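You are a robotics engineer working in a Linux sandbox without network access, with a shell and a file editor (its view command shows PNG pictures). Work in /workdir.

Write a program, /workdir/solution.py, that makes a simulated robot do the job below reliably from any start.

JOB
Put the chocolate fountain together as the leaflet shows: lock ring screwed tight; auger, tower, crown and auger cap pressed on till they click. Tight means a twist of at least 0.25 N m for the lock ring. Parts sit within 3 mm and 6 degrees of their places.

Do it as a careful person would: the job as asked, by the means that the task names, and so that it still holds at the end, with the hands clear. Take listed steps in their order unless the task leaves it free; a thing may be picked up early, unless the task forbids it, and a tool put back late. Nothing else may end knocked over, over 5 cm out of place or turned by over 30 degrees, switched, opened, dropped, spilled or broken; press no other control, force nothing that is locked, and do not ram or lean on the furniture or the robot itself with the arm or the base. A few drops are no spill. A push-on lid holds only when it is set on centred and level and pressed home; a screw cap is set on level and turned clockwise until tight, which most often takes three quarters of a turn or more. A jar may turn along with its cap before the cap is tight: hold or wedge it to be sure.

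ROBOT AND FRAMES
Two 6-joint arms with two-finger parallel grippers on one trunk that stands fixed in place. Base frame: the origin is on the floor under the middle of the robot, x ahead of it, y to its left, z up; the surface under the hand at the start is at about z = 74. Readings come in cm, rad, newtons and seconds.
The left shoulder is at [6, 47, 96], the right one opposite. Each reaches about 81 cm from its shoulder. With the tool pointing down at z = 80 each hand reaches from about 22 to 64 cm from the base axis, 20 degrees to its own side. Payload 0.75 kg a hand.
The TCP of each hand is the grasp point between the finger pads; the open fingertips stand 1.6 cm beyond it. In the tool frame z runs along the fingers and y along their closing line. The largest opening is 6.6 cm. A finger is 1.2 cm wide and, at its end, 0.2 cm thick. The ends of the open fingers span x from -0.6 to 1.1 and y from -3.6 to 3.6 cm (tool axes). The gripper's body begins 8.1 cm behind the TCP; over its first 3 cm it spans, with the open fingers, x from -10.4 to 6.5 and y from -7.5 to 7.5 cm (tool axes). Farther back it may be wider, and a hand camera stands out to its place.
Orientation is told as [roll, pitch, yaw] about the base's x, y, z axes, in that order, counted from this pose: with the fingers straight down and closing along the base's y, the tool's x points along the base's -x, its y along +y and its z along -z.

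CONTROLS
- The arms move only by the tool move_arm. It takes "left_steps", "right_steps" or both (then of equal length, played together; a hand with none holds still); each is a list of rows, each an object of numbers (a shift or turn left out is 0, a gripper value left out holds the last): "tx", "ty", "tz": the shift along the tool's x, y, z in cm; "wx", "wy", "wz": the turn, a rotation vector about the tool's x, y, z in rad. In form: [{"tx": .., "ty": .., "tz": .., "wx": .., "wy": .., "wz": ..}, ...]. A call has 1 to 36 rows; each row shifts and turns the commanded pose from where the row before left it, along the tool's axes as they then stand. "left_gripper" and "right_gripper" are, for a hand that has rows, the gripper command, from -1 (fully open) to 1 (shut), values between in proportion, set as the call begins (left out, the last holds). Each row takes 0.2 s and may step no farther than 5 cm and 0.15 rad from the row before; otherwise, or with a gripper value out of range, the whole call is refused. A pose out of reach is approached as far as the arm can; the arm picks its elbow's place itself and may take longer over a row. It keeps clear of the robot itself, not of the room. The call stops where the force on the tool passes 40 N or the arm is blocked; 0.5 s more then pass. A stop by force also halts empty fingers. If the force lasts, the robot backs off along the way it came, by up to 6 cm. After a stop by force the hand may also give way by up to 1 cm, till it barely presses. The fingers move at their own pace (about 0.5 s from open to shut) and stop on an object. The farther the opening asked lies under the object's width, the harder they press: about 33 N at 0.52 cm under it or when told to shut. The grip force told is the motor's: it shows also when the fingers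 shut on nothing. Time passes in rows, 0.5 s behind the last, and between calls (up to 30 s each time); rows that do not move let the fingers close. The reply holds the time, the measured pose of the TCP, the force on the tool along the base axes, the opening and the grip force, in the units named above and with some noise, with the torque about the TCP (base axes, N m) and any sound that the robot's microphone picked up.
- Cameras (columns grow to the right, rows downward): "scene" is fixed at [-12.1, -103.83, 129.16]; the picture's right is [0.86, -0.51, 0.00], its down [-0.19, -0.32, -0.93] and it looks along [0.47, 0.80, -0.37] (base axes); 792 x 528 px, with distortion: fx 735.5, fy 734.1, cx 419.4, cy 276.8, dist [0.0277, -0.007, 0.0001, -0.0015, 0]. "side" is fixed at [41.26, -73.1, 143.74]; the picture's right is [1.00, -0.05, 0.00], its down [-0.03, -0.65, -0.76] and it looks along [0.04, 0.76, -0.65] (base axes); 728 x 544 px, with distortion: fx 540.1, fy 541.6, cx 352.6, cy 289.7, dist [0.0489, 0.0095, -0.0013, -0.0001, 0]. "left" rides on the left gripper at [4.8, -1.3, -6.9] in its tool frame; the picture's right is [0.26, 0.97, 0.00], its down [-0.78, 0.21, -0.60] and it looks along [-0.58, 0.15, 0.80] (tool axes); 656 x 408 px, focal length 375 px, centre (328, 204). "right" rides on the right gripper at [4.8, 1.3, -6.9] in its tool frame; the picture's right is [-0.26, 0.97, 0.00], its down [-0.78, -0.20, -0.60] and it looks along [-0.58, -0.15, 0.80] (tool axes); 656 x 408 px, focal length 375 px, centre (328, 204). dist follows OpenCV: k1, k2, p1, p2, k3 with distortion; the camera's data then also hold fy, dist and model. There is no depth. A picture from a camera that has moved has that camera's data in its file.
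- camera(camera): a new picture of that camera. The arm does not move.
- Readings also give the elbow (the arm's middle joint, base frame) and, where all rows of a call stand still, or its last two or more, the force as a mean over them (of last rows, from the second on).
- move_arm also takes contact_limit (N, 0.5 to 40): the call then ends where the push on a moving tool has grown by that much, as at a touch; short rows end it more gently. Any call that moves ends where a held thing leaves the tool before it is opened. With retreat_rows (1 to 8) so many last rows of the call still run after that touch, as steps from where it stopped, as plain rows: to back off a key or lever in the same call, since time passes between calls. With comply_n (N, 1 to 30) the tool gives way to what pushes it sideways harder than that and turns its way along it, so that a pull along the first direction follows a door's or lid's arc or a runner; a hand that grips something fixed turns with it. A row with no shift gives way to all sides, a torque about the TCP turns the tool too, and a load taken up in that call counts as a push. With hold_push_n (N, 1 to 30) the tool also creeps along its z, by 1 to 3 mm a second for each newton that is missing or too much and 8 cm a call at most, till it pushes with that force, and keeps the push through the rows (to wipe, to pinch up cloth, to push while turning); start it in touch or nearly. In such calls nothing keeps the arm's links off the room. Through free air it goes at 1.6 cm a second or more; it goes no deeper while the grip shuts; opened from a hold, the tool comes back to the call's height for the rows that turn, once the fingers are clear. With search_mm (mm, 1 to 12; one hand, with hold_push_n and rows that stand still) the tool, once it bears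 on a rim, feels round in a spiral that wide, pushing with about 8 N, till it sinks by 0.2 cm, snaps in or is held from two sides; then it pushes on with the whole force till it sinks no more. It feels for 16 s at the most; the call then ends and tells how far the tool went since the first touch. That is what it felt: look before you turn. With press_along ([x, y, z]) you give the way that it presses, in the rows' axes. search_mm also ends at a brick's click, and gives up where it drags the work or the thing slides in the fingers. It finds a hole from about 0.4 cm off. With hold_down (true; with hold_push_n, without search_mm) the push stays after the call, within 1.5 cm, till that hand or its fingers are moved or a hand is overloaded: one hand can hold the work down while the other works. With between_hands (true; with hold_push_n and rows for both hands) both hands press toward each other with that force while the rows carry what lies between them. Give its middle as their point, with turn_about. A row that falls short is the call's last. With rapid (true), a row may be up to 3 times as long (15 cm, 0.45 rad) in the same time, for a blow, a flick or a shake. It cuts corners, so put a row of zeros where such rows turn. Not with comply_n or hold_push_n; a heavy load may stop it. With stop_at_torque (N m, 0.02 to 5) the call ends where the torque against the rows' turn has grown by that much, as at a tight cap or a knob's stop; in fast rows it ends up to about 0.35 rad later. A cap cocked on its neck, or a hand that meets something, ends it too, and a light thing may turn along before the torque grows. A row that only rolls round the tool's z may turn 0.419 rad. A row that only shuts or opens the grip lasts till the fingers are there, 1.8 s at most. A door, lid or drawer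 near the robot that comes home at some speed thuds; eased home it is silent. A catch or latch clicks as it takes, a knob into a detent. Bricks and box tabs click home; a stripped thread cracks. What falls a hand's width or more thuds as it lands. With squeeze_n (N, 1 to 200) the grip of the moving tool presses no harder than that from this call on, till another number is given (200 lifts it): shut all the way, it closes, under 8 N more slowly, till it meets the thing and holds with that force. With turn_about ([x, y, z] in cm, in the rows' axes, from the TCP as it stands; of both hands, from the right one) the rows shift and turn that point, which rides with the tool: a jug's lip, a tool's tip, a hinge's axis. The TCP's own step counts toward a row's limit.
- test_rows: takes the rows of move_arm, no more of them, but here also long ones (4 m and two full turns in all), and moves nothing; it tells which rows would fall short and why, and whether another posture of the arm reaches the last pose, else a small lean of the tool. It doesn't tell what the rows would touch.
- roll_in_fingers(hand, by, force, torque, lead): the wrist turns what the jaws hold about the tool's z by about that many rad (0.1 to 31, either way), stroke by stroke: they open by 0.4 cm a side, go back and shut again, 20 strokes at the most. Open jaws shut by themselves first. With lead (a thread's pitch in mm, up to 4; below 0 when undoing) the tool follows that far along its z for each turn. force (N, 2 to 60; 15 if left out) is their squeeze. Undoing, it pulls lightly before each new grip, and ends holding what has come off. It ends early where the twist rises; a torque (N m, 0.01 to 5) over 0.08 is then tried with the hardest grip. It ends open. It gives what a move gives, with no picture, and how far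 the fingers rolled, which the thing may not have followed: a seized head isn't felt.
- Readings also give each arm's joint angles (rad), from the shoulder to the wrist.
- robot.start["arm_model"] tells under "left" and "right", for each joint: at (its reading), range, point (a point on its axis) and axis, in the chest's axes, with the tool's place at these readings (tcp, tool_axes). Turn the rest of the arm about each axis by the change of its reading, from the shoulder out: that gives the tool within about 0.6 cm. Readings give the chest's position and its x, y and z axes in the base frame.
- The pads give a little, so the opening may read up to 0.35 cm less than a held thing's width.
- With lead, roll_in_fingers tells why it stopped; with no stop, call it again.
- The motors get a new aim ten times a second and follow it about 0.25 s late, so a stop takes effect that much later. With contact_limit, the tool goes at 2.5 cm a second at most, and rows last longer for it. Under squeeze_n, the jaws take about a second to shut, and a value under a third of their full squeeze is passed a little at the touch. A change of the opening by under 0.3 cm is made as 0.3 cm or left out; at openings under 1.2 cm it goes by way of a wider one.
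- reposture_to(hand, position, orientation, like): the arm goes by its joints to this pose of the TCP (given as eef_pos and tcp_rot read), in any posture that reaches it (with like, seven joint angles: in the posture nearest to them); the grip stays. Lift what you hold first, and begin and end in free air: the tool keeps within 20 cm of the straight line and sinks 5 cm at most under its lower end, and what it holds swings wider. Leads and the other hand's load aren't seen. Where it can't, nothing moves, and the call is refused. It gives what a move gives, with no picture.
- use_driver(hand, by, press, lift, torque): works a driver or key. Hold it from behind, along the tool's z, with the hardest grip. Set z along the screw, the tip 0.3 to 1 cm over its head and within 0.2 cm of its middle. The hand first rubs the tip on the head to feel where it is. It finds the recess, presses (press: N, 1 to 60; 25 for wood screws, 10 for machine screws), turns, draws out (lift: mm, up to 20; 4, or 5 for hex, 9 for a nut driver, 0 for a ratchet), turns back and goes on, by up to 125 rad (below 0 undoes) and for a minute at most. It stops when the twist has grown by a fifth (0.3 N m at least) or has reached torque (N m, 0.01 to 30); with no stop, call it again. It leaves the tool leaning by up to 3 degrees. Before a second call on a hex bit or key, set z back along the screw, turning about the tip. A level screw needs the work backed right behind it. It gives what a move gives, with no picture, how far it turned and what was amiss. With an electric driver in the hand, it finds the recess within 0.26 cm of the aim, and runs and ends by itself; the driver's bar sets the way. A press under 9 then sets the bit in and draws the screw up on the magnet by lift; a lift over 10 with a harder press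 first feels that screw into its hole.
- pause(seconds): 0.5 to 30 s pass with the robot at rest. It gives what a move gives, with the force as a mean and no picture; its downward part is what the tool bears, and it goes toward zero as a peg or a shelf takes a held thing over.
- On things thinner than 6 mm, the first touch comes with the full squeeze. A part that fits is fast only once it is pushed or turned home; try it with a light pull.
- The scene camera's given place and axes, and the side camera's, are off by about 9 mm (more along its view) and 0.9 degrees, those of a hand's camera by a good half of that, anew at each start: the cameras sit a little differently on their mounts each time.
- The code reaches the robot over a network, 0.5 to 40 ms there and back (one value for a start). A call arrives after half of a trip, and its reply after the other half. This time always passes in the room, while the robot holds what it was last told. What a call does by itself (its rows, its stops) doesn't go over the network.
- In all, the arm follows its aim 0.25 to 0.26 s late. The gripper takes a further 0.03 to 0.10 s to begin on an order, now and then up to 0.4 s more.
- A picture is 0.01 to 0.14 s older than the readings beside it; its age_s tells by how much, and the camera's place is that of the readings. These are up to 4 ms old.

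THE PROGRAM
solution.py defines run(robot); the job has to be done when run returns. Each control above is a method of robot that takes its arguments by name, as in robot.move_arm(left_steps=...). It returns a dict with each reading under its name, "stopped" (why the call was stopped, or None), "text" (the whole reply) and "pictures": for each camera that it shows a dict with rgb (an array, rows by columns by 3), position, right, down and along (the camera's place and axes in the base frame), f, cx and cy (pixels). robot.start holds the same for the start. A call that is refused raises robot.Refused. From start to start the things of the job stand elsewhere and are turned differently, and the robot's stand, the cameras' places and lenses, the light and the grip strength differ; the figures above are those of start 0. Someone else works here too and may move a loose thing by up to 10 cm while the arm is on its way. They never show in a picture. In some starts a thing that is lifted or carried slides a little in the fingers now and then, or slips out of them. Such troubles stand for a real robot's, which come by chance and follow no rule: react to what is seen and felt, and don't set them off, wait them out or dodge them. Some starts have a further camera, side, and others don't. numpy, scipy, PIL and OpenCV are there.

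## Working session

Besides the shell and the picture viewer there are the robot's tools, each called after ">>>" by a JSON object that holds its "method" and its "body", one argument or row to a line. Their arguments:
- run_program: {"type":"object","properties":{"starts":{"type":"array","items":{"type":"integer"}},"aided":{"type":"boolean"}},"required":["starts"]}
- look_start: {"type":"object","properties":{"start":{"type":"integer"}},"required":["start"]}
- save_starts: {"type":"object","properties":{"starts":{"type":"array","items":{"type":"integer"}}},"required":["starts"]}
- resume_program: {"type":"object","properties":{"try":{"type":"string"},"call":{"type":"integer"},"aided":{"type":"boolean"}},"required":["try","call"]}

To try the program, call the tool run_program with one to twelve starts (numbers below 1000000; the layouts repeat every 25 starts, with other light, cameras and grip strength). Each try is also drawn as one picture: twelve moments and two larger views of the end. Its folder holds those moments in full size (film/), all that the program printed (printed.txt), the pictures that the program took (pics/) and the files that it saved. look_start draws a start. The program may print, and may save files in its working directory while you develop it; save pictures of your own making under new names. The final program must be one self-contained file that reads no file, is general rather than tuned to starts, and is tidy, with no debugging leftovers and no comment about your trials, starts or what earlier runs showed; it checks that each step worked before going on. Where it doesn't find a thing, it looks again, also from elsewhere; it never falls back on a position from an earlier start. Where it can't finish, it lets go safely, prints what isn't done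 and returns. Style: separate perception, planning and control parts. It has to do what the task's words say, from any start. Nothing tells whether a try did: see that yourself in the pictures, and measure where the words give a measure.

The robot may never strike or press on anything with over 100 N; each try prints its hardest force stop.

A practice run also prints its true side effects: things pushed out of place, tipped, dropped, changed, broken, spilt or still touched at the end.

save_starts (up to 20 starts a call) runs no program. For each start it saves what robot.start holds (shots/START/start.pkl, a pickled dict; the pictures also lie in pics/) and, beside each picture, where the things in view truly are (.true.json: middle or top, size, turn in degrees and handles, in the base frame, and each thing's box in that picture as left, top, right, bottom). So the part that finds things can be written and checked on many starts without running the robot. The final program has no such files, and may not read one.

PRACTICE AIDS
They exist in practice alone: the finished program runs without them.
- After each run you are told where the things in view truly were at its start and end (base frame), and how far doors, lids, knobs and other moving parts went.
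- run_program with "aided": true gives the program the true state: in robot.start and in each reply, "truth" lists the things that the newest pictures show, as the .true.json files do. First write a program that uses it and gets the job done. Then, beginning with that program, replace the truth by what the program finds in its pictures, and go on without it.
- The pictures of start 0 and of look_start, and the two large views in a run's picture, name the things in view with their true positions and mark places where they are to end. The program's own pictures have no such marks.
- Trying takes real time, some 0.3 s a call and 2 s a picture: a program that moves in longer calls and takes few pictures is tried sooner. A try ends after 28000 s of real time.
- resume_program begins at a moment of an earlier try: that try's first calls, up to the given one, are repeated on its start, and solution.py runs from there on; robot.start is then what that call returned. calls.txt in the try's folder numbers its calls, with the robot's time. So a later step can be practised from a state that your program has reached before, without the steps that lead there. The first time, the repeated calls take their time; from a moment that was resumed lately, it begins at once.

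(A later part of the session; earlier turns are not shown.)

```bash
cd /workdir; cat dev/vis.py; cat dev/fingerfit.py; cat dev/data.py
```

```text
from data import *
TABLE=74.0
UP=np.array([0,0,1.])
def dome(r0,z0,r1,n=7,bulge=0.45):
    u=np.linspace(0,1,n+1)[1:-1]; return [(r0+(r1-r0)*a, z0*(1-a*(1-bulge)-bulge*a*a),0) for a in u]
def tier(R,rc,ri,H,zc):
    return [(ri,zc-.2,1),(ri,H,1),(rc,H,1),(rc,zc,1)]+dome(rc,zc,R)+[(R,0,1),(R-.3,0,0)]
# clockwise (r,z,sharp): outward normal is to the left of travel
PROFILES={
 'base':[(0,8.7,0),(.48,8.7,0),(.48,9.85,1),(.62,10,1),(.92,10,1),(1.03,9.88,1),(1.03,8.8,1),(1.4,8.7,1),(1.4,7.4,0),(1.4,6,1),(5.2,6,1),(5.2,5.8,1),(6.2,5.5,0),(6.9,4.9,0),(7.15,4.2,0),(7.5,.4,1),(7.3,0,0),(0,0,0)],
 'basin':[(1.55,0,1),(1.55,.3,1),(5.3,.3,1),(8.5,2.6,1),(8.5,4,1),(8.8,4,1),(8.8,2.5,1),(5.5,0,1)],
 'seal':[(1.55,0,1),(1.55,.8,1),(2.3,.8,1),(2.3,0,1)],
 'lock':[(1.45,0,1),(1.45,1.4,1),(2.45,1.4,1),(2.45,0,1)],
 'cap':[(0,1.8,0),(1.0,1.8,0),(1.18,1.72,0),(1.25,1.55,0),(1.25,0,1),(0,0,0)],
 'large':tier(6.8,2.45,2.15,3.5,2.5),'medium':tier(5.35,2.1,1.8,3.1,2.1),'small':tier(4.0,1.8,1.5,2.7,1.7),
 'crown':[(1.35,0,1),(1.35,1,0),(1.05,1,1),(1.05,1.2,1),(2.45,1.9,1),(2.45,2.6,1),(2.7,2.6,1),(2.7,1.8,1),(1.7,1.0,1),(1.7,0,1)],
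 'tower':[(1.1,0,1),(1.1,13.5,1),(1.35,13.5,1),(1.35,11,1),(1.7,11,1),(1.7,8,1),(2.05,8,1),(2.05,4.6,1),(2.45,4.6,1),(2.45,0,1)],
}
NAMES={'fountain base':'base','fountain basin':'basin','sealing ring':'seal','large tier':'large','medium tier':'medium','small tier':'small','lock ring':'lock','fountain tower':'tower','fountain crown':'crown','auger cap':'cap','auger':'auger','auger block':'block'}
def axes(a):
    x=unit(np.cross([0,1.,0] if abs(a[1])<.9 else [1.,0,0],a)); return np.array([x,np.cross(a,x),a]).T
def contour(prof,c,spacing):
    """c camera in part frame -> rows (i0,i1,u,phi,kind)"""
    V=prof[:,:2]; W=np.roll(V,-1,0); D=W-V; Ln=np.linalg.norm(D,axis=1); N=np.c_[-D[:,1],D[:,0]]/Ln[:,None]
    rho=np.hypot(c[0],c[1]); p0=np.arctan2(c[1],c[0]); out=[]
    for i,(r,z,sharp) in enumerate(prof):
        j=(i+1)%len(V)
        if r>0:
            ph=np.linspace(0,2*np.pi,max(12,int(2*np.pi*r/spacing)),endpoint=False)
            fa,fb=[(N[k,0]*(rho*np.cos(ph)-r)+N[k,1]*(c[2]-z))>0 for k in(i-1,i)]
            convex=D[i-1,0]*D[i,1]-D[i-1,1]*D[i,0]<0
            keep=((fa!=fb)&convex)|((fa&fb)&bool(sharp))
            out+=[(i,i,0,p0+a,0 if s else 1) for a,s in zip(ph[keep],(fa!=fb)[keep])]
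        if N[i,0]>.05:
            cs=(N[i,0]*r-N[i,1]*(c[2]-z))/(N[i,0]*rho)
            if abs(cs)<1:
                n=max(1,int(Ln[i]/spacing))
                out+=[(i,j,(k+.5)/n,p0+sg*np.arccos(cs),0) for k in range(n) for sg in(1,-1)]
    return np.array(out).reshape(-1,5)
def points(prof,C):
    i,j=C[:,0].astype(int),C[:,1].astype(int); u=C[:,2:3]; rz=prof[i,:2]*(1-u)+prof[j,:2]*u; d=prof[j,:2]-prof[i,:2]
    cs,sn=np.cos(C[:,3]),np.sin(C[:,3]); P=np.c_[rz[:,0]*cs,rz[:,0]*sn,rz[:,1]]
    T=np.where((i==j)[:,None],np.c_[-sn,cs,0*cs],np.c_[d[:,0]*cs,d[:,0]*sn,d[:,1]])
    return P,T/np.linalg.norm(T,axis=1,keepdims=True)
def blocked(prof,P,c,eps=.12):
    """rays P->c in part frame"""
    d=c-P; Ln=np.linalg.norm(d,axis=1); d=d/Ln[:,None]
    V=prof[:,:2]; D=np.roll(V,-1,0)-V; nr,nz=-D[:,1],D[:,0]; k=nr*V[:,0]+nz*V[:,1]
    e=k-nz*P[:,2:]; f=-nz*d[:,2:]
    A=nr**2*(d[:,:2]**2).sum(1)[:,None]-f*f; B=nr**2*(d[:,:2]*P[:,:2]).sum(1)[:,None]-e*f; Cc=nr**2*(P[:,:2]**2).sum(1)[:,None]-e*e
    disc=B*B-A*Cc; disc=np.where(nr==0,0,disc); hit=np.zeros(len(P),bool); sq=np.sqrt(np.maximum(disc,0)); A=np.where(abs(A)<1e-12,1e-12,A)
    for sg in(1,-1):
        t=(-B+sg*sq)/A; r=np.hypot(P[:,:1]+t*d[:,:1],P[:,1:2]+t*d[:,1:2]); z=P[:,2:]+t*d[:,2:]
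        u=((r-V[:,0])*D[:,0]+(z-V[:,1])*D[:,1])/(D**2).sum(1)
        hit|=((disc>=0)&(t>eps)&(t<Ln[:,None])&(u>=0)&(u<=1)&(abs(nr*r+nz*z-k)<1e-4)).any(1)
    return hit
def features(rgb):
    a=np.log(rgb.astype(np.float32)+25)
    Y=cv2.GaussianBlur(a.mean(2),(0,0),.8); c1=cv2.GaussianBlur(a[...,1]-a[...,0],(0,0),1.1); c2=cv2.GaussianBlur(a[...,1]-a[...,2],(0,0),1.1)
    return np.dstack([Y,2*c1,2*c2])
def project(pic,c,R,P):
    X=(P-c)@R; z=np.maximum(X[:,2:],.1); x=X[:,:2]/z
    if 'dist' in pic:
        k1,k2,p1,p2,k3=pic['dist']; r2=np.minimum((x*x).sum(1),2); a,b=x.T; g=1+r2*(k1+r2*(k2+r2*k3))
        x=np.c_[a*g+2*p1*a*b+p2*(r2+2*a*a),b*g+p1*(r2+2*b*b)+2*p2*a*b]
    return x*[pic['f'],pic.get('fy',pic['f'])]+[pic['cx']-.5,pic['cy']-.5]
FG=dict(tm=np.array([-.1,0,1.36]),tp=np.array([.865,0,1.36]),A=np.array([-1.879,.485,-3.5]),b0=np.array([.865,.2,1.36]),b1=np.array([1.643,1.887,-2.5]))
from fingerfit import nominal
def finger_mask(h,m,w,margin=5):
    c,M=nominal(h); c=c+m[:3]; M=expm(m[3:])@M; mask=np.zeros((408,656),np.uint8)
    g=FG; P=np.array([g['tm'],g['tp'],g['b0'],g['tm']+(g['A']-g['tm'])*1.4,g['b0']+(g['b1']-g['b0'])*1.6,[2.8,.7,-5],[3.4,.8,-4.3],[3.4,2.3,-4.3]])
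    for sd in(1,-1):
        uv=project(dict(f=375.1,cx=328,cy=204),c,M,P[:6]*[1,sd,1]+[0,sd*w/2,0]); cv2.fillConvexPoly(mask,cv2.convexHull(np.round(uv).astype(np.int32)),1)
    return cv2.dilate(mask,np.ones((2*margin+1,)*2,np.uint8))>0
def visible_contour(name,world,profs,pic,c,R,mask,px=5):
    o,A=world[name]; cl=(c-o)@A; prof=profs[name]; dist=np.linalg.norm(cl)
    uv=project(pic,c,R,o[None]); H,W=pic['rgb'].shape[:2]
    if (o-c)@R[:,2]<1: return None
    C=contour(prof,cl,px*dist/pic['f'])
    P,T=points(prof,C); Pw=P@A.T+o; uv=project(pic,c,R,Pw)
    ok=(uv>3).all(1)&(uv<[W-4,H-4]).all(1)&((Pw-c)@R[:,2]>1)
    if mask is not None: ok[ok]=~mask[uv[ok,1].astype(int),uv[ok,0].astype(int)]
    C,P,T,Pw,uv=[a[ok] for a in(C,P,T,Pw,uv)]
    if len(C)<5: return None
    ok=np.ones(len(C),bool)
    for n,(o2,A2) in world.items():
        ok&=~blocked(profs[n],(Pw-o2)@A2,(c-o2)@A2,.15 if n==name else .05)
    C,P,T,Pw,uv=[a[ok] for a in(C,P,T,Pw,uv)]
    if len(C)<5: return None
    t=project(pic,c,R,Pw+.01*T@A.T)-uv; n=np.c_[t[:,1],-t[:,0]]/np.linalg.norm(t,axis=1,keepdims=True)
    return C,Pw,uv,n
def search(F,uv,n,reach,sigma):
    o=np.arange(-reach-2,reach+3,1.); t=np.c_[-n[:,1],n[:,0]]; pr=0
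    for s in(-1.5,0,1.5):
        xy=(uv[:,None]+s*t[:,None]+o[None,:,None]*n[:,None]).astype(np.float32)
        pr=pr+cv2.remap(F,xy[...,0],xy[...,1],cv2.INTER_LINEAR,borderMode=cv2.BORDER_REPLICATE)/3
    S=np.linalg.norm(pr[:,2:]-pr[:,:-2],axis=2); a,b,c=S[:,:-2],S[:,1:-1],S[:,2:]; o=o[2:-2]
    score=np.minimum(b,.15+.1*b)*((b>=a)&(b>=c))*np.exp(-.5*(o/sigma)**2); j=score.argmax(1); r=np.arange(len(j))
    a,b,c=a[r,j],b[r,j],c[r,j]
    return o[j]+np.clip(.5*(a-c)/(a-2*b+c-1e-9),-.6,.6),b*(score[r,j]>0)
def grad(pic,c,R,Pw,n):
    u=project(pic,c,R,Pw); return np.array([((project(pic,c,R,Pw+.001*e)-u)*n).sum(1)/.001 for e in np.eye(3)]).T
def truth_world(truth):
    w={}
    for t in truth:
        n=NAMES.get(t['name'])
        if n in PROFILES:
            a=UP
            if t['tilt']>3:
                y,ti=np.radians([t['yaw'],t['tilt']]); a=np.array([np.cos(y)*np.sin(ti),np.sin(y)*np.sin(ti),np.cos(ti)])
            o=np.array(t['centre'])-a*t['size'][2]/2
            if t['tilt']<=3 and t['foot_top_z'][0]<74.1: o[2]=74
            w[n]=(o,axes(a))
    return w
def draw(pic,items,scale=1):
    im=cv2.resize(np.ascontiguousarray(pic['rgb'][...,::-1]),None,fx=scale,fy=scale,interpolation=cv2.INTER_CUBIC)
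    for uv,col in items:
        for u,v in uv: cv2.circle(im,(int(round((u+.5)*scale-.5)),int(round((v+.5)*scale-.5))),1 if scale>1 else 0,col,-1)
    return im
def fit_camera(pic,F,c,R,world,profs,mask,coarse=True):
    if coarse:
        cs=[visible_contour(n,world,profs,pic,c,R,mask,8) for n in world]; cs=[x for x in cs if x]
        if not cs: return c,R,None,0
        Pw=np.vstack([x[1] for x in cs]); nn=np.vstack([x[3] for x in cs])
        Fs=cv2.GaussianBlur(F,(0,0),2); gx=cv2.Sobel(Fs,-1,1,0)/8; gy=cv2.Sobel(Fs,-1,0,1)/8
        if mask is not None: gx[mask]=0; gy[mask]=0
        best=(-1,)
        for rz in np.radians([-3,0,3]):
          for rx in np.radians(np.arange(-8,8.1,.6)):
            for ry in np.radians(np.arange(-6,6.1,.6)):
                R2=R@expm([rx,ry,rz]); uv=project(pic,c,R2,Pw).astype(np.float32)[None]
                a=cv2.remap(gx,uv[...,0],uv[...,1],0)[0]*nn[:,:1]+cv2.remap(gy,uv[...,0],uv[...,1],0)[0]*nn[:,1:]
                s=np.minimum(np.linalg.norm(a,axis=1),.04).sum()
                if s>best[0]: best=(s,R2)
        R=best[1]
    for reach,sig in((14,8),(10,6),(8,4),(5,3),(4,2),(3,1.5),(3,1.5))[0 if coarse else 3:]:
        cs=[visible_contour(n,world,profs,pic,c,R,mask) for n in world]; cs=[x for x in cs if x]
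        if not cs: return c,R,None,0
        Pw,uv,n=[np.vstack([x[k] for x in cs]) for k in(1,2,3)]
        d,s=search(F,uv,n,reach,sig); g=grad(pic,c,R,Pw,n); J=-np.c_[g,np.cross(Pw-c,g)]; x=np.zeros(6)
        for _ in range(5):
            w=np.minimum(s/.1,1)*(s>.03)/(1+((J@x-d)/(sig/2.5))**2); Hh=J.T@(J*w[:,None])
            x=np.linalg.solve(Hh+np.diag([1]*3+[300]*3),J.T@(w*d))
        c=c+x[:3]; R=expm(x[3:])@R
    return c,R,Hh,((abs(d)<1)&(s>.04)).mean()
from data import *
from scipy.optimize import least_squares
NOM={'left':(np.array([4.8,-1.3,-6.9]),None),'right':(np.array([4.8,1.3,-6.9]),None)}
def nominal(h):
    s=SIDE[h]; al=unit([-.577,.1528*s,.8023]); ri=unit([.256*s,.9667,0]); ri=unit(ri-al*(ri@al))
    return np.array([4.8,-1.3*s,-6.9]),np.array([ri,np.cross(al,ri),al]).T
def proj(P,h,m):
    c,M=nominal(h); X=(P-c-m[:3])@(expm(m[3:])@M); return X[:,:2]/X[:,2:]*375.1+[327.5,203.5]
# g: tipminus(x,y,z) tipplus(x,y,z) Aend(x,y) Bstart(x,y) Bend(x,y)
def segs(g):
    tm,tp=g[0:3],g[3:6]; A=np.r_[g[6:8],-3.5]; b0=np.r_[g[8:10],1.5]; b1=np.r_[g[10:12],-2.5]; a0=np.r_[g[12:14],1.5]
    return [(A,a0),(tm,tp),(b0,b1)]
def place(P,side,w): return P*[1,side,1]+[0,side*w/2,0]
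if __name__=='__main__':
    obs=[(1,6.61,2,(188,241),(0,133)),(1,6.61,1,(188,241),(204,212)),(1,6.61,0,(204,212),(160,0)),
    (1,3.29,2,(246,256),(0,104)),(1,3.29,1,(246,256),(260,226)),(1,3.29,0,(260,226),(233,0)),(1,0,2,(304,271),(90,122)),
    (-1,6.61,2,(443,305),(655,284)),(-1,6.61,1,(443,305),(445,270)),(-1,6.61,0,(445,270),(583,0)),
    (-1,3.29,2,(375,288),(610,235)),(-1,3.29,1,(375,288),(380,256)),(-1,3.29,0,(380,256),(472,0)),(-1,0,2,(311,271),(445,203))]
    g0=np.array([-.6,0,1.6,.6,0,1.6,-2,0,.6,.2,2,1,-.6,0])
    def res(x):
        r=[]
        for sd,w,k,*pts in obs:
            a,b=proj(place(np.array(segs(x[6:])[k]),sd,w),'left',x[:6]); n=unit([b[1]-a[1],a[0]-b[0]])
            r+=[(np.array([655-u,407-v])-a)@n for u,v in pts]
        return np.r_[r,x[:3]/.5,x[3:6]/.01,(x[6:]-g0)/np.r_[[.02]*6,1,.3,.2,.2,1,1,.2,.2]]
    s=least_squares(res,np.r_[np.zeros(6),g0]); print(s.x[:6].round(3),s.x[6:].round(2)); print(s.fun[:28].round(1))
    G=s.x[6:].copy()
    pics=[]
    for st in range(15):
        d=pickle.load(open(f'/workdir/shots/{st}/start.pkl','rb'))
        for h in SIDE: pics.append(((st,h),d[h+'_width'],d['pictures'][h]['rgb']))
    for st in(0,2,25):
        for d in load(f'005_start{st}'):
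            if d['tag']=='finger' and d['read'][d['cam']+'_width']>1: pics.append(((st,d['cam']),d['read'][d['cam']+'_width'],d['pic']['rgb']))
    keys=sorted({p[0] for p in pics}); M={k:np.zeros(6) for k in keys}
    gray=[cv2.GaussianBlur(np.sqrt(p[2].mean(2).astype(np.float32)+5),(0,0),1) for p in pics]
    def samples(g,sd,w):
        out=[]
        for k,(a,b) in enumerate(segs(g)):
            u=np.linspace(.15,.85,8) if k==1 else np.linspace(.03,.97,25)
            out.append(place(a+u[:,None]*(b-a),sd,w))
        return out
    def match(i,reach):
        key,w,_=pics[i]; out=[]
        for sd in(1,-1):
            mid=proj(place(np.array([[0.1,.3,0.]]),sd,w),key[1],M[key])[0]
            for k,P in enumerate(samples(G,sd,w)):
                uv=proj(P,key[1],M[key]); t=unit(uv[-1]-uv[0]); n=np.array([t[1],-t[0]]); n*=np.sign(n@(uv.mean(0)-mid))
                o=np.arange(-reach-1,reach+2,1.); xy=(uv[:,None]+o[None,:,None]*n).astype(np.float32)
                pr=cv2.remap(gray[i],xy[...,0],xy[...,1],cv2.INTER_LINEAR,borderMode=cv2.BORDER_REPLICATE)
                S=pr[:,2:]-pr[:,:-2]; S2=S*np.exp(-.5*(o[1:-1]/reach*1.3)**2)*(pr[:,:-2]<9.5); j=S2[:,1:-1].argmax(1)+1; r=np.arange(len(j))
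                a,b,c=S[r,j-1],S[r,j],S[r,j+1]; d=o[1:-1][j]+np.clip(.5*(a-c)/(a-2*b+c-1e-9),-1,1)
                ok=(b>1.2)&(uv>5).all(1)&(uv<[650,402]).all(1)
                out.append((sd,k,ok,uv+d[:,None]*n,n))
        return out
    def r1(i,mt,g,m):
        key,w,_=pics[i]; S={sd:samples(g,sd,w) for sd in(1,-1)}
        return np.concatenate([((proj(S[sd][k],key[1],m)-t)@n)[ok] for sd,k,ok,t,n in mt])
    for reach in(50,40,25,12,6,4,4):
        MT=[match(i,reach) for i in range(len(pics))]
        for key in keys:
            ids=[i for i in range(len(pics)) if pics[i][0]==key]
            M[key]=least_squares(lambda m:np.r_[np.concatenate([r1(i,MT[i],G,m) for i in ids]),m[:3]/.5,m[3:]/.01],M[key],loss='soft_l1',f_scale=.5).x
    for it in range(2):
        MT=[match(i,4) for i in range(len(pics))]
        def res(x):
            g=x[:14]; m=x[14:].reshape(-1,6)
            return np.r_[np.concatenate([r1(i,MT[i],g,m[keys.index(pics[i][0])]) for i in range(len(pics))]),(m/[.3,.3,.3,.006,.006,.006]).ravel()*.7,(g-g0)/1.,(g[2]-g[5])/.01]
        x=np.r_[G,np.concatenate([M[k] for k in keys])]
        for _ in range(4):
            r=res(x); J=np.array([(res(x+1e-5*e)-r)/1e-5 for e in np.eye(len(x))]).T; w=1/(1+(r/.6)**2); w[-(len(x)+1):]=1
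            x=x-np.linalg.solve(J.T@(J*w[:,None]),J.T@(w*r))
        G=x[:14]; M=dict(zip(keys,x[14:].reshape(-1,6))); print('rms',np.median(np.abs(r)),(np.abs(r)>1.5).mean(),G.round(3))
    for k in keys: print(k,M[k][:3].round(2),np.degrees(M[k][3:]).round(2))
    A=np.array(list(M.values())); print(A.mean(0),A.std(0))
    pickle.dump((G,M),open('/workdir/dev/fingers.pkl','wb'))
import sys; sys.path.insert(0,'/workdir/dev')
from kit import *
import cv2, json
def load(run):
    L=pickle.load(open(f'/workdir/runs/{run}/log.pkl','rb')); out=[]; last=None; prev=None
    for n,a,r in L:
        if n!='camera': prev=last; last=r; cmd=a['cmd'] if a else None
        for c,p in r['pictures'].items():
            out.append(dict(cam=c,pic=p,read=last,prev=prev,cmd=cmd,tag=a['args'].get('tag','') if a else 'start',truth=r.get('truth')))
    return out
def camR(p): 
    M=np.array([p['right'],p['down'],p['along']],float).T; u,_,v=np.linalg.svd(M); return u@v
```

```bash
cd /workdir; cat dev/kin2.py; cat dev/bundle.py; cat dev/sheet.py; cat shots/0/pics/000_left.true.json | head -60; ls shots/0/pics
```

```text
from vis import *
G,M=pickle.load(open('fingers.pkl','rb'))
V,profs,worlds=pickle.load(open('bundle.pkl','rb'))
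np.set_printoptions(linewidth=220,suppress=True,precision=2)
def skew(v): return np.array([[0,-v[2],v[1]],[v[2],0,-v[0]],[-v[1],v[0],0]])
def feats(d):
    h=d['cam']; q=q6(d['read'][h+'_joint angles']); p,R,P,A=fk(h,q,True); c=d['c0']
    J=np.vstack([np.cross(A,c-P).T,A.T]); F={}
    F['off']=(J,.03)
    F['base_t']=(np.eye(6)[:,:3],.3)
    F['base_r']=(np.vstack([-skew(c-P[0]),np.eye(3)])[:,:2],.005)
    F['mount_t']=(np.vstack([R,np.zeros((3,3))]),.1)
    F['mount_r']=(np.vstack([np.zeros((3,3)),R]),.002)
    F['links']=(np.array([np.r_[unit(P[2]-P[1]),0,0,0],np.r_[unit(P[4]-P[2]),0,0,0]]).T,.2)
    coms=[(1,(P[1]+P[2])/2+(P[2]-P[1])*.2,.8),(3,P[2]+(P[4]-P[2])*.45,.7),(5,P[4]+R[:,2]*9-R[:,0]*1.5,.8)]
    tau=np.array([sum(m*9.81*np.cross(cm-P[j],[0,0,-1.])@A[j]/100 for k,cm,m in coms if k>=j) for j in range(6)])
    F['sag']=((J*tau)[:,1:],.01)
    F['lash_g']=((J*np.tanh(tau/.05))[:,3:],.003)
    qp=q6(d['prev'][h+'_joint angles']); F['lash_m']=(J*np.tanh((q-qp)/.01),.003)
    qc=ik(h,*d['cmd'][h],near=q); F['pull']=(J*(0*q if qc is None else np.clip(qc-q,-.02,.02)),.3)
    F['cyc']=(np.hstack([J*np.sin(q),J*np.cos(q)]),.004)
    tw=[np.cross(A[j],A[j+1]) if j in(0,2,3,4) else unit(P[2]-P[1]) for j in range(5)]
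    F['twist']=(np.array([np.r_[np.cross(t,c-P[j+1]),t] for j,t in enumerate(tw)]).T,.004)
    pf,Rf=fk(h,q); pm,Rm=pose(d['read'],h); w=logm(Rm@Rf.T); d['eefk']=np.r_[pm-pf+np.cross(w,c-pm),w]
    F['eefk']=(d['eefk'][:,None],1.)
    return F
for d in V: d['Ft']=feats(d); d['e']=np.r_[d['c']-d['c0'],logm(d['R']@d['R0'].T)]
def fit(use,show=False,slack=(.03,.001)):
    tot=0; RR=[]
    for st in(0,2,25):
        for h in SIDE:
            D=[d for d in V if d['st']==st and d['cam']==h and d['q']>.7]
            Js=[np.hstack([d['Ft'][k][0]*d['Ft'][k][1] for k in use]) for d in D]
            Ws=[np.linalg.inv(np.linalg.inv(d['H']*.5+1e-6*np.eye(6))+np.diag([slack[0]**2]*3+[slack[1]**2]*3)) for d in D]
            H=np.eye(Js[0].shape[1])+sum(J.T@W@J for J,W in zip(Js,Ws)); x=np.linalg.solve(H,sum(J.T@W@d['e'] for J,W,d in zip(Js,Ws,D)))
            rs=[d['e']-J@x for J,d in zip(Js,D)]
            tot+=sum(r@W@r-np.linalg.slogdet(W)[1] for r,W in zip(rs,Ws))+x@x+np.linalg.slogdet(H)[1]
            RR+=[r for r,d in zip(rs,D) if np.trace(np.linalg.inv(d['H'])[3:,3:])<.003**2]
            if show:
                i=0; print(st,h,end=' ')
                for k in use:
                    n=D[0]['Ft'][k][0].shape[1]; s=D[0]['Ft'][k][1]; print(k,x[i:i+n]*s*(57.3 if s<.05 else 1),end=' '); i+=n
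                print()
    RR=np.array(RR); return tot,RR[:,:3].std(0)*10,np.degrees(RR[:,3:].std(0)),len(RR)
if __name__=='__main__':
    use=['off']
    print(use,fit(use))
    for _ in range(8):
        r=sorted((fit(use+[k])[0],k) for k in V[0]['Ft'] if k not in use); use.append(r[0][1]); print(use,fit(use))
    fit(use[:6],True)
    for s in((.01,.0005),(.02,.0005),(.02,.001),(.04,.001),(.04,.002)): print(s,fit(use,slack=s))
from vis import *
import scipy.sparse as sp
from scipy.sparse.linalg import spsolve
G,M=pickle.load(open('fingers.pkl','rb'))
P0=dict(PROFILES)
P0['tower']=[(1.05,0,1),(1.05,13.5,1),(1.28,13.5,1),(1.4,13.35,1),(1.4,11,1),(1.65,11,1),(1.75,10.85,1),(1.75,8,1),(2.0,8,1),(2.1,7.85,1),(2.1,4.6,1),(2.35,4.6,1),(2.45,4.45,1),(2.45,0,1)]
P0['basin']=[(1.55,0,1),(1.55,.3,1),(5.45,.3,1),(8.5,2.6,1),(8.5,4,1),(8.8,4,1),(8.8,2.5,1),(5.6,0,1)]
P0['crown']=[(1.42,0,1),(1.42,1,0),(1.05,1,1),(1.05,1.45,1),(2.45,1.9,1),(2.45,2.6,1),(2.7,2.6,1),(2.7,1.8,1),(1.7,1.1,1),(1.7,0,1)]
P0['base']=[(0,8.7,0),(.48,8.7,0),(.48,9.85,1),(.62,10,1),(.92,10,1),(1.03,9.88,1),(1.03,8.8,1),(1.3,8.8,0),(1.42,8.6,0),(1.42,7.4,0),(1.42,6,1),(5.25,6,1),(5.25,5.85,0),(6.2,5.5,0),(6.9,4.9,0),(7.15,4.2,0),(7.5,.4,0),(7.3,0,0),(0,0,0)]
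from vis import dome
def tier2(R,rc,ri,H,zc): return [(ri,zc-.2,1),(ri,H,1),(rc,H,1),(rc,zc,1)]+dome(rc,zc,R,5,.6)+[(R,0,1),(R-.3,0,0)]
P0.update(large=tier2(6.8,2.45,2.15,3.5,2.5),medium=tier2(5.35,2.1,1.8,3.1,2.1),small=tier2(4.0,1.78,1.48,2.7,1.7))
P0={k:np.array(v,float) for k,v in P0.items()}; profs={k:v.copy() for k,v in P0.items()}
W0={st:truth_world(load(f'005_start{st}')[0]['truth']) for st in(0,2,25)}; worlds={st:dict(w) for st,w in W0.items()}
V=[]
for run,st in(('004_start0',0),('005_start0',0),('005_start2',2),('005_start25',25)):
    for i,d in enumerate([d for d in load(run) if d['tag']!='start']):
        if d['cam'] not in SIDE or d['tag'] in('finger','auger'): continue
        h=d['cam']; m=M[st,h]; p,Rt=pose(d['read'],h); c,R=nominal(h); c=p+Rt@(c+m[:3]); R=Rt@expm(m[3:])@R
        d.update(st=st,run=run,i=i,c0=c,R0=R,mask=finger_mask(h,m,d['read'][h+'_width']),F=features(d['pic']['rgb']).astype(np.float16),skip=['small'] if run[2]=='4' and i>=22 else [])
        d['c'],d['R'],H,q=fit_camera(d['pic'],d['F'].astype(np.float32),c,R,worlds[st],profs,d['mask']); d['q']=q
        if q>.25 and np.linalg.norm(d['c']-c)<2.5: V.append(d)
        else: print('drop',run,i,q)
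idx={};n=0
for k in profs: idx[k]=n; n+=2*len(profs[k])
for st in worlds:
    for k in profs: idx[st,k]=n; n+=6
for i in range(len(V)): idx[i]=n; n+=6
for it,(reach,sig) in enumerate([(5,3)]*4+[(4,2)]*4+[(3,1.3)]*4):
    H=np.zeros((n,n)); b=np.zeros(n); allr=[]
    def add(cols,J,r,w):
        H[np.ix_(cols,cols)]+=J.T@(J*w[:,None]); b[cols]+=J.T@(w*r)
    def prior(cols,coef,r,s): add(cols,np.array([coef],float),np.array([r]),np.array([1/s**2]))
    for i,d in enumerate(V):
        F=d['F'].astype(np.float32); w=worlds[d['st']]; d['H']=np.zeros((6,6)); inl=[]
        for k in w:
            x=None if k in d['skip'] else visible_contour(k,w,profs,d['pic'],d['c'],d['R'],d['mask'])
            if not x: continue
            C,Pw,uv,nn=x; e,s=search(F,uv,nn,reach,sig); g=grad(d['pic'],d['c'],d['R'],Pw,nn); o,A=w[k]
            Jp=np.zeros((len(C),2*len(profs[k]))); gl=g@A; gr=gl[:,0]*np.cos(C[:,3])+gl[:,1]*np.sin(C[:,3]); r=np.arange(len(C))
            for col,u in((C[:,0].astype(int),1-C[:,2]),(C[:,1].astype(int),C[:,2])): Jp[r,2*col]+=gr*u; Jp[r,2*col+1]+=gl[:,2]*u
            Jc=-np.c_[g,np.cross(Pw-d['c'],g)]; J=np.c_[Jp,g,np.cross(Pw-o,g),Jc]; wt=np.minimum(s/.1,1)*(s>.03)/(1+(e/(sig/2.5))**2)
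            add(np.r_[idx[k]+np.arange(Jp.shape[1]),idx[d['st'],k]+np.arange(6),idx[i]+np.arange(6)],J,e,wt); allr.append(e[s>.05]); d['H']+=Jc.T@(Jc*wt[:,None]); inl.append((abs(e)<1)&(s>.04))
        d['q']=np.concatenate(inl).mean()
        for a in range(3): prior([idx[i]+a],[1],(d['c0']-d['c'])[a],1.); prior([idx[i]+3+a],[1],logm(d['R0']@d['R'].T)[a],.06)
    for k,p in profs.items():
        p0=P0[k]
        for v in range(len(p)):
            v2=(v+1)%len(p)
            for a in range(2):
                fixed=p0[v,a]==0 or p0[v,a]==p0[:,a].max() and a==1
                prior([idx[k]+2*v+a],[1],p0[v,a]-p[v,a],.002 if fixed else .05)
                if p0[v,a]==p0[v2,a]: prior([idx[k]+2*v+a,idx[k]+2*v2+a],[1,-1],p[v2,a]-p[v,a],.001)
    for st,w in worlds.items():
        for k,(o,A) in w.items():
            o0,A0=W0[st][k]; T=k=='tower'
            for a in range(3): prior([idx[st,k]+a],[1],(o0-o)[a],.03 if T else .001 if a==2 else .008); prior([idx[st,k]+3+a],[1],logm(A0@A.T)[a],.004 if T else 1e-5)
    x=np.linalg.solve(H+1e-9*np.eye(n),b)*1.3
    for k,p in profs.items(): p[:,:2]+=x[idx[k]:idx[k]+2*len(p)].reshape(-1,2); p[P0[k][:,0]==0,0]=0
    for st,w in worlds.items():
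        for k,(o,A) in w.items(): y=x[idx[st,k]:][:6]; w[k]=(o+y[:3],expm(y[3:])@A)
    for i,d in enumerate(V): y=x[idx[i]:][:6]; d['c']=d['c']+y[:3]; d['R']=expm(y[3:])@d['R']
    r=np.concatenate(allr); print(it,np.median(abs(r)).round(3),(abs(r)<1).mean().round(3))
for k,p in profs.items(): print(k,[tuple(float(round(a,2)) for a in v[:2]) for v in p])
for st in worlds: print(st,{k:(o-W0[st][k][0]).round(2).tolist() for k,(o,A) in worlds[st].items()},worlds[st]['tower'])
for d in V: del d['F']
pickle.dump((V,profs,worlds),open('bundle.pkl','wb'))
import sys,glob,cv2,numpy as np,os
def sheet(files,out='dev/v.png',cols=2,scale=1.0):
    ims=[]
    for f in files:
        im=cv2.imread(f)
        if 'left' in f or 'right' in f: im=im[::-1,::-1].copy()
        im=cv2.resize(im,(int(656*scale),int(408*scale)),interpolation=cv2.INTER_AREA)
        cv2.putText(im,os.path.basename(f)[:-4],(4,14),0,0.5,(0,255,255),1); ims.append(im)
    while len(ims)%cols: ims.append(ims[0]*0)
    cv2.imwrite(out,np.vstack([np.hstack(ims[i:i+cols]) for i in range(0,len(ims),cols)]))
if __name__=='__main__':
    d=sys.argv[1]; fs=sorted(glob.glob(d+'/pics/*.png')); fs=[f for f in fs if not os.path.basename(f).startswith('000')]
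    a,b=int(sys.argv[2]),int(sys.argv[3]); print(len(fs))
    sheet(fs[a:b],sys.argv[6] if len(sys.argv)>6 else 'dev/v.png',int(sys.argv[4]) if len(sys.argv)>4 else 2,float(sys.argv[5]) if len(sys.argv)>5 else 1.)
{"time_s": 0.0, "things": [{"name": "fountain base", "centre": [46.5, 5.0, 79.0], "size": [15.0, 15.0, 10.0], "yaw": -90.0, "tilt": 0, "foot_top_z": [74.0, 84.0], "box": [0, 0, 223, 123]}, {"name": "fountain basin", "centre": [39.7, 26.5, 76.0], "size": [17.6, 17.3, 4.0], "yaw": -85.0, "tilt": 0, "foot_top_z": [74.0, 78.0], "box": [295, 0, 531, 167]}, {"name": "sealing ring", "centre": [65.2, 22.1, 74.4], "size": [4.6, 4.6, 0.8], "yaw": 129.0, "tilt": 0, "foot_top_z": [74.0, 74.8], "box": [271, 241, 309, 273]}, {"name": "large tier", "centre": [36.8, -15.9, 75.8], "size": [13.6, 13.3, 3.5], "yaw": 98.0, "tilt": 0, "foot_top_z": [74.0, 77.5]}, {"name": "medium tier", "centre": [52.9, -12.1, 75.5], "size": [10.7, 10.5, 3.1], "yaw": -83.0, "tilt": 0, "foot_top_z": [74.0, 77.1]}, {"name": "small tier", "centre": [33.9, -33.1, 75.3], "size": [8.0, 7.8, 2.7], "yaw": -45.0, "tilt": 0, "foot_top_z": [74.0, 76.7]}, {"name": "lock ring", "centre": [47.6, 48.0, 74.7], "size": [5.0, 5.0, 1.4], "yaw": -170.0, "tilt": 0, "foot_top_z": [74.0, 75.4], "box": [535, 157, 592, 203]}, {"name": "auger", "centre": [61.3, 36.9, 82.8], "size": [1.9, 1.9, 16.6], "yaw": 74.0, "tilt": 0, "foot_top_z": [74.5, 91.1], "box": [413, 257, 465, 391]}, {"name": "fountain tower", "centre": [46.5, -34.2, 76.2], "size": [4.9, 4.9, 13.5], "yaw": -166.0, "tilt": 96, "foot_top_z": [73.1, 79.3]}, {"name": "fountain crown", "centre": [65.4, -32.5, 75.3], "size": [5.4, 5.4, 2.6], "yaw": -178.0, "tilt": 0, "foot_top_z": [74.0, 76.6]}, {"name": "auger cap", "centre": [53.7, 20.4, 74.9], "size": [2.5, 2.5, 1.8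], "yaw": 37.0, "tilt": 0, "foot_top_z": [74.0, 75.8], "box": [284, 164, 309, 194]}, {"name": "auger block", "centre": [61.3, 36.9, 74.9], "size": [6.0, 6.0, 1.8], "yaw": -106.0, "tilt": 0, "foot_top_z": [74.0, 75.8], "box": [382, 226, 454, 281]}]}000_left.json
000_left.png
000_left.true.json
000_right.json
000_right.png
000_right.true.json
000_scene.json
000_scene.png
000_scene.true.json
000_side.json
000_side.png
000_side.true.json
```

View /workdir/start0/pics/000_side.png

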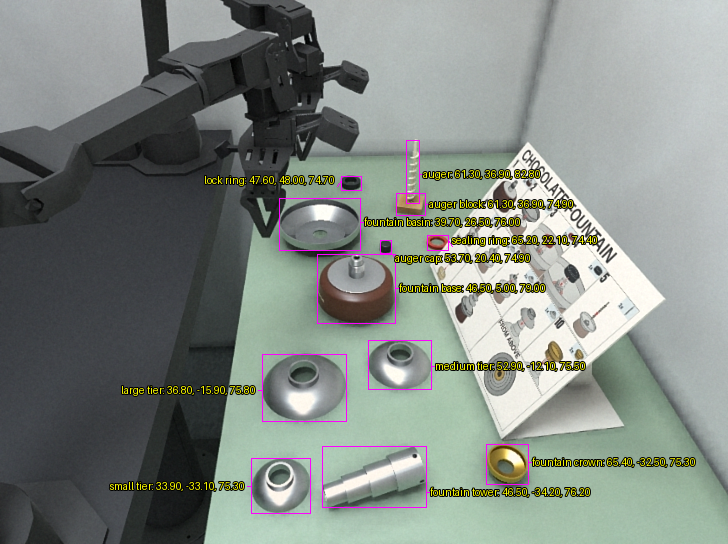

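View /workdir/dev/ov0.png

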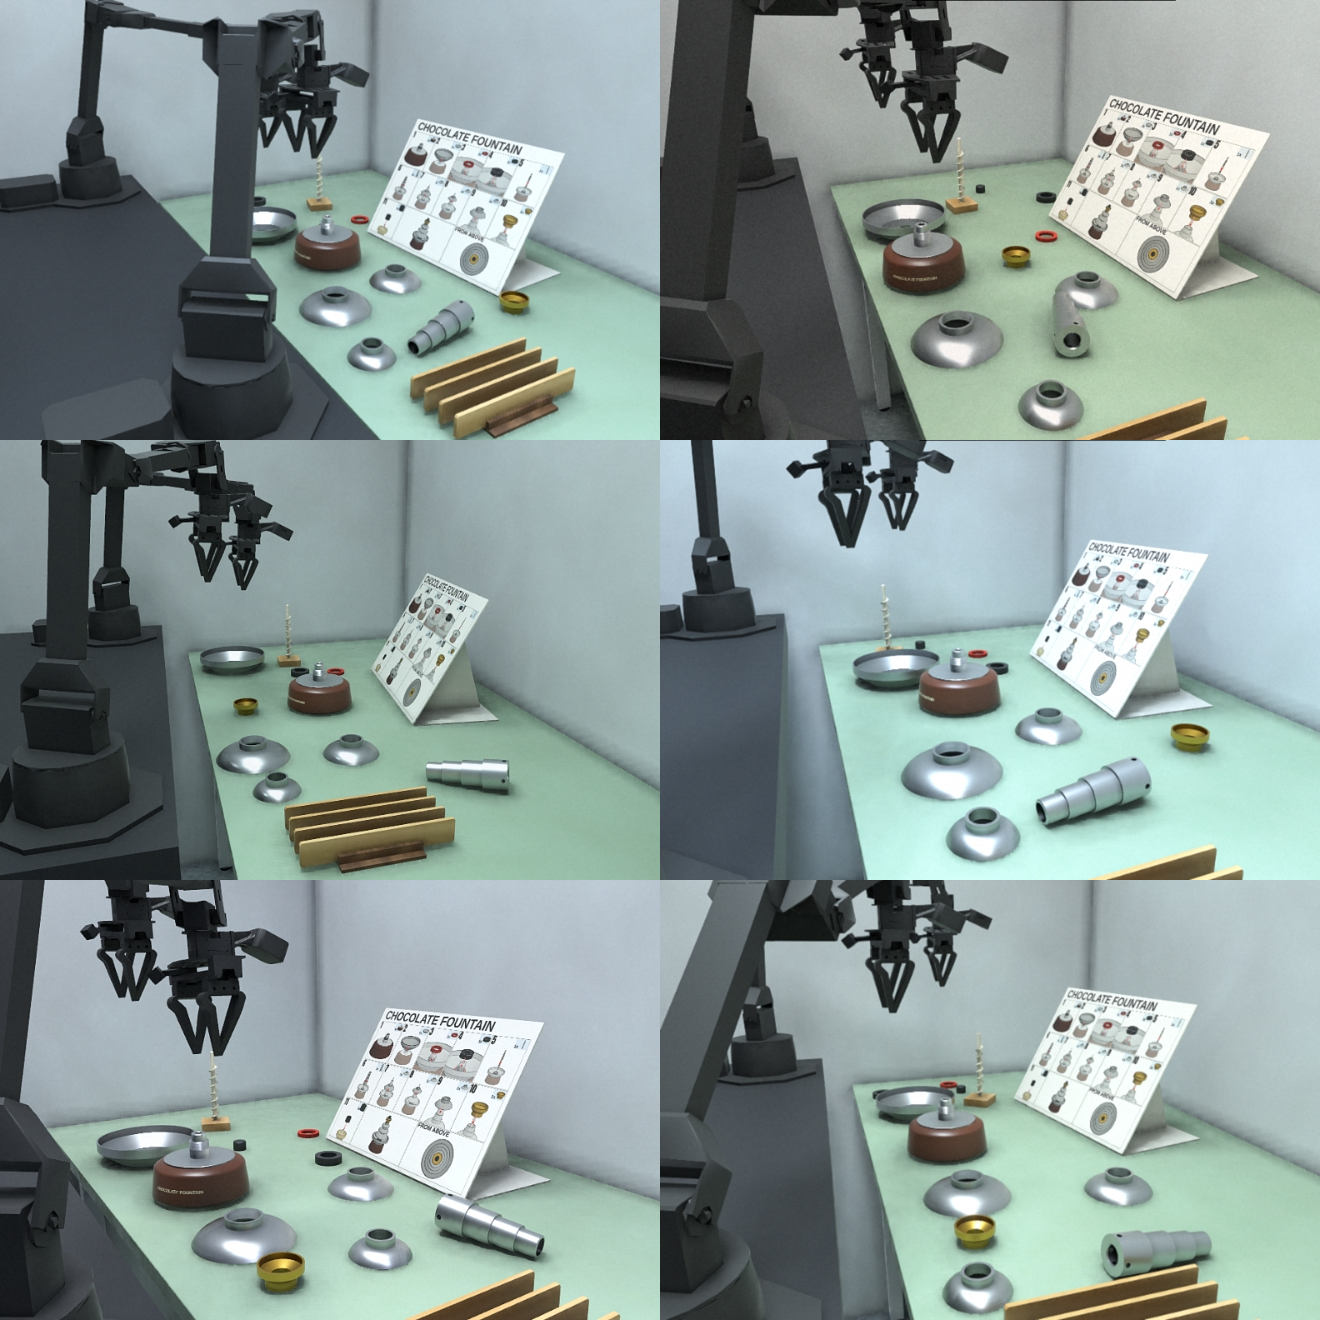

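```bash
cd /workdir; ls runs/003_start0/pics | head -40; ls runs/004_start0/pics | grep png | wc -l; cat dev/e2.py; python dev/sheet.py runs/004_start0 0 30 5 0.5 dev/v2.png
```

```text
000_left.json
000_left.png
000_right.json
000_right.png
000_scene.json
000_scene.png
000_side.json
000_side.png
009_left.json
009_left.png
012_left.json
012_left.png
014_left.json
014_left.png
016_left.json
016_left.png
018_left.json
018_left.png
023_right.json
023_right.png
026_right.json
026_right.png
028_right.json
028_right.png
030_right.json
030_right.png
031_scene.json
031_scene.png
32
def run(robot):
    k=Kit(robot)
    k.go('right',[35,-25,104],tilted(20,0))
    L='left'
    for d,t in((15,15),(13,30),(13,45)): safe_look(k,L,(46.5,5,82.5),d,0,t,tag='hub')
    safe_look(k,L,(46.5,5,82.5),14,0,0,tag='hub')
    safe_look(k,L,(39.7,26.5,76),24,0,-30,tag='basin',zs=95)
    safe_look(k,L,(39.7,26.5,76),20,0,0,tag='basin')
    safe_look(k,L,(39.7,26.5,76),20,0,38,tag='basin')
    safe_look(k,L,(47.6,48,74.7),13,0,-20,tag='lock',zs=85)
    safe_look(k,L,(47.6,48,74.7),13,0,15,tag='lock')
    safe_look(k,L,(61.3,36.9,77),14,0,20,tag='auger')
    safe_look(k,L,(61.3,36.9,83),20,0,45,tag='auger')
    safe_look(k,L,(61.3,36.9,89),13,0,45,tag='auger')
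    safe_look(k,L,(61.3,36.9,91),12,0,0,tag='auger',zs=92)
    safe_look(k,L,(53.7,20.4,75),13,0,0,tag='cap',zs=96)
    safe_look(k,L,(53.7,20.4,75),13,0,15,tag='cap')
    safe_look(k,L,(65.2,22.1,74.5),14,0,15,tag='seal')
    k.go(L,[45,25,100],tilted(-20,10))
    k.go(L,[35,35,104],tilted(-20,0))
    H='right'
    safe_look(k,H,(36.8,-15.9,76),20,0,-30,tag='large',zs=95)
    safe_look(k,H,(36.8,-15.9,76),16,0,5,tag='large')
    safe_look(k,H,(36.8,-15.9,76),17,0,30,tag='large')
    safe_look(k,H,(33.9,-33.1,76),14,0,-30,tag='small',zs=86)
    safe_look(k,H,(33.9,-33.1,76),13,0,25,tag='small')
    safe_look(k,H,(46.5,-34.2,76),18,0,-30,tag='tower',zs=86)
    safe_look(k,H,(41,-35.5,75.5),13,0,20,tag='tower')
    safe_look(k,H,(46.5,-34.2,76),16,90,0,tag='tower',zs=86)
    safe_look(k,H,(52.9,-12.1,76),15,0,0,tag='medium',zs=86)
    safe_look(k,H,(52.9,-12.1,76),14,0,25,tag='medium')
    safe_look(k,H,(65.4,-32.5,76),14,0,0,tag='crown',zs=86)
    safe_look(k,H,(65.4,-32.5,76),12,0,20,tag='crown')
    k.save()
28
```

View /workdir/dev/v2.png

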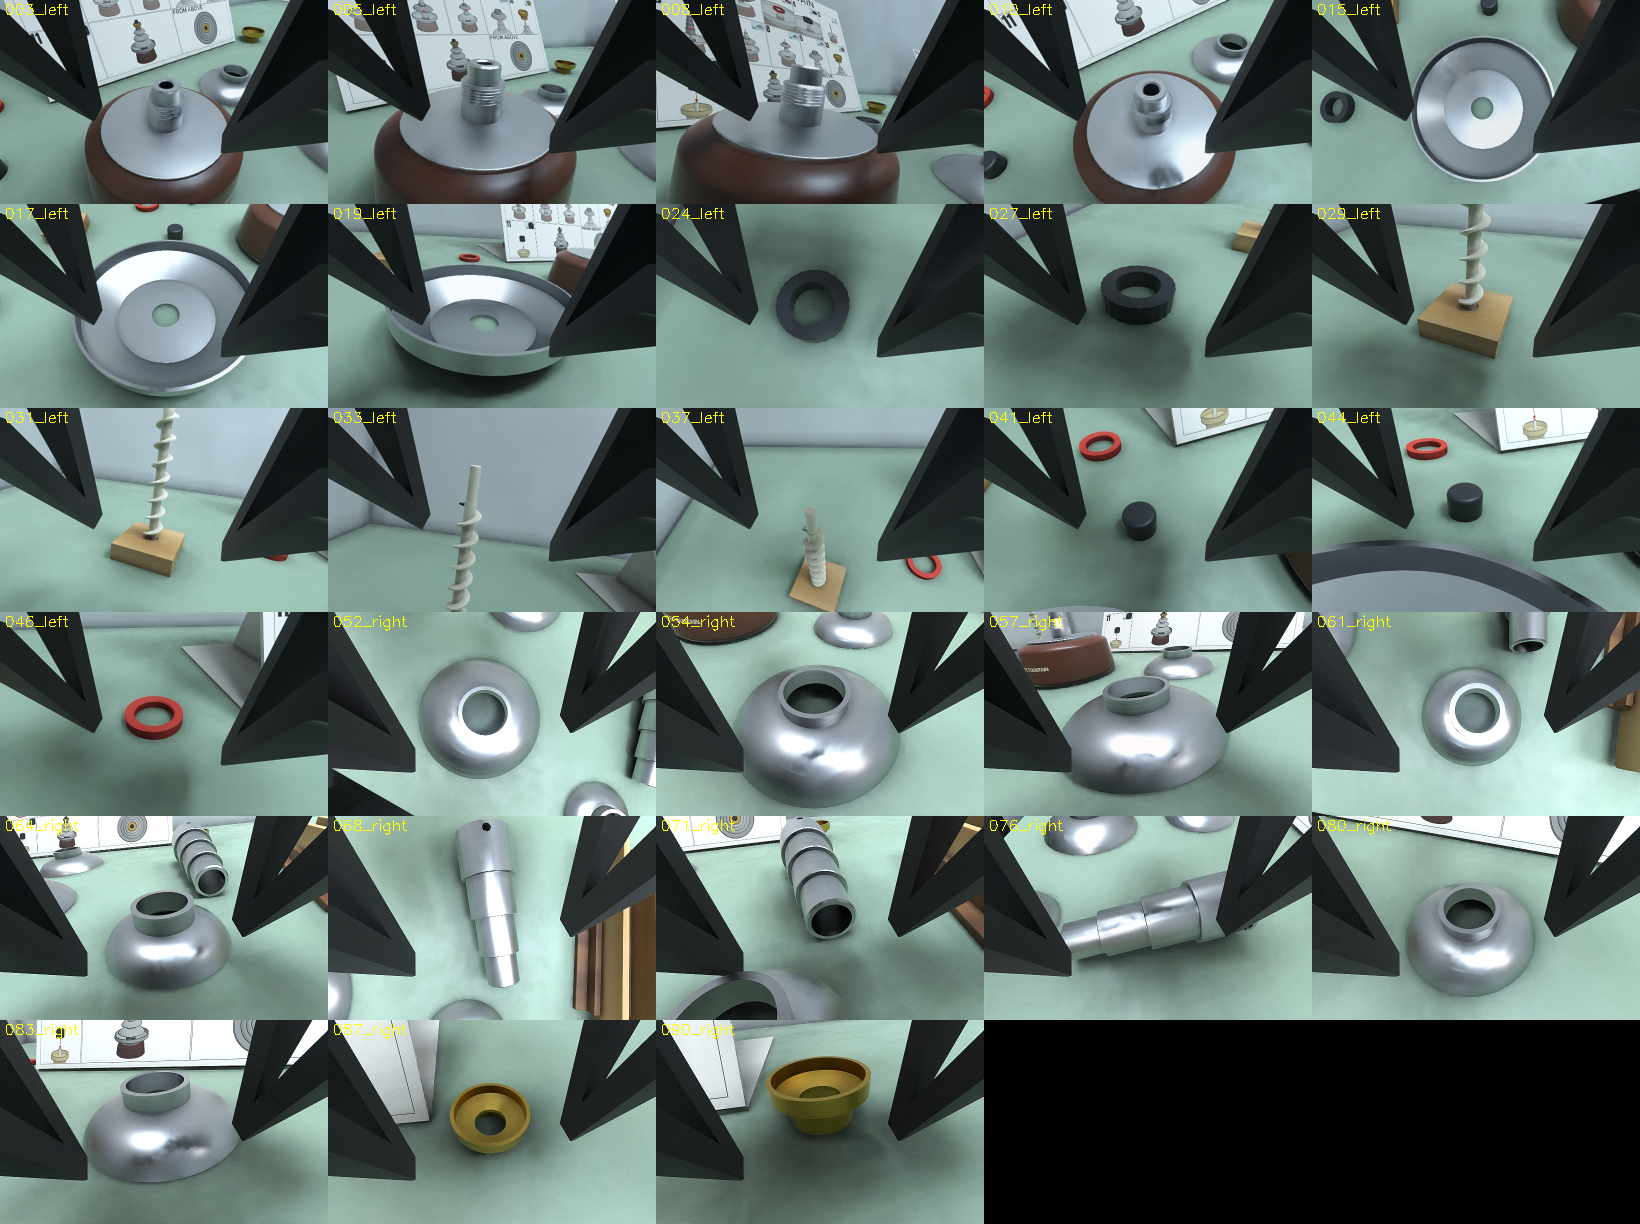

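```bash
cd /workdir; python - <<'E'
import cv2,numpy as np
def crop(f,x0,y0,w,h,s):
    im=cv2.imread(f)[::-1,::-1]; return cv2.resize(im[y0:y0+h,x0:x0+w],None,fx=s,fy=s,interpolation=cv2.INTER_CUBIC)
d='runs/004_start0/pics/'
a=[crop(d+'010_left.png',280,140,120,120,4),crop(d+'003_left.png',270,140,120,120,4),crop(d+'005_left.png',250,110,120,120,4)]
b=[crop(d+'029_left.png',260,130,120,120,4),crop(d+'033_left.png',220,110,120,120,4),crop(d+'037_left.png',250,190,120,120,4)]
cv2.imwrite('dev/v.png',np.vstack([np.hstack(a),np.hstack(b)]))
E
python dev/sheet.py runs/003_start0 0 4 2 1.3 dev/v2.png
```

```text
10
```

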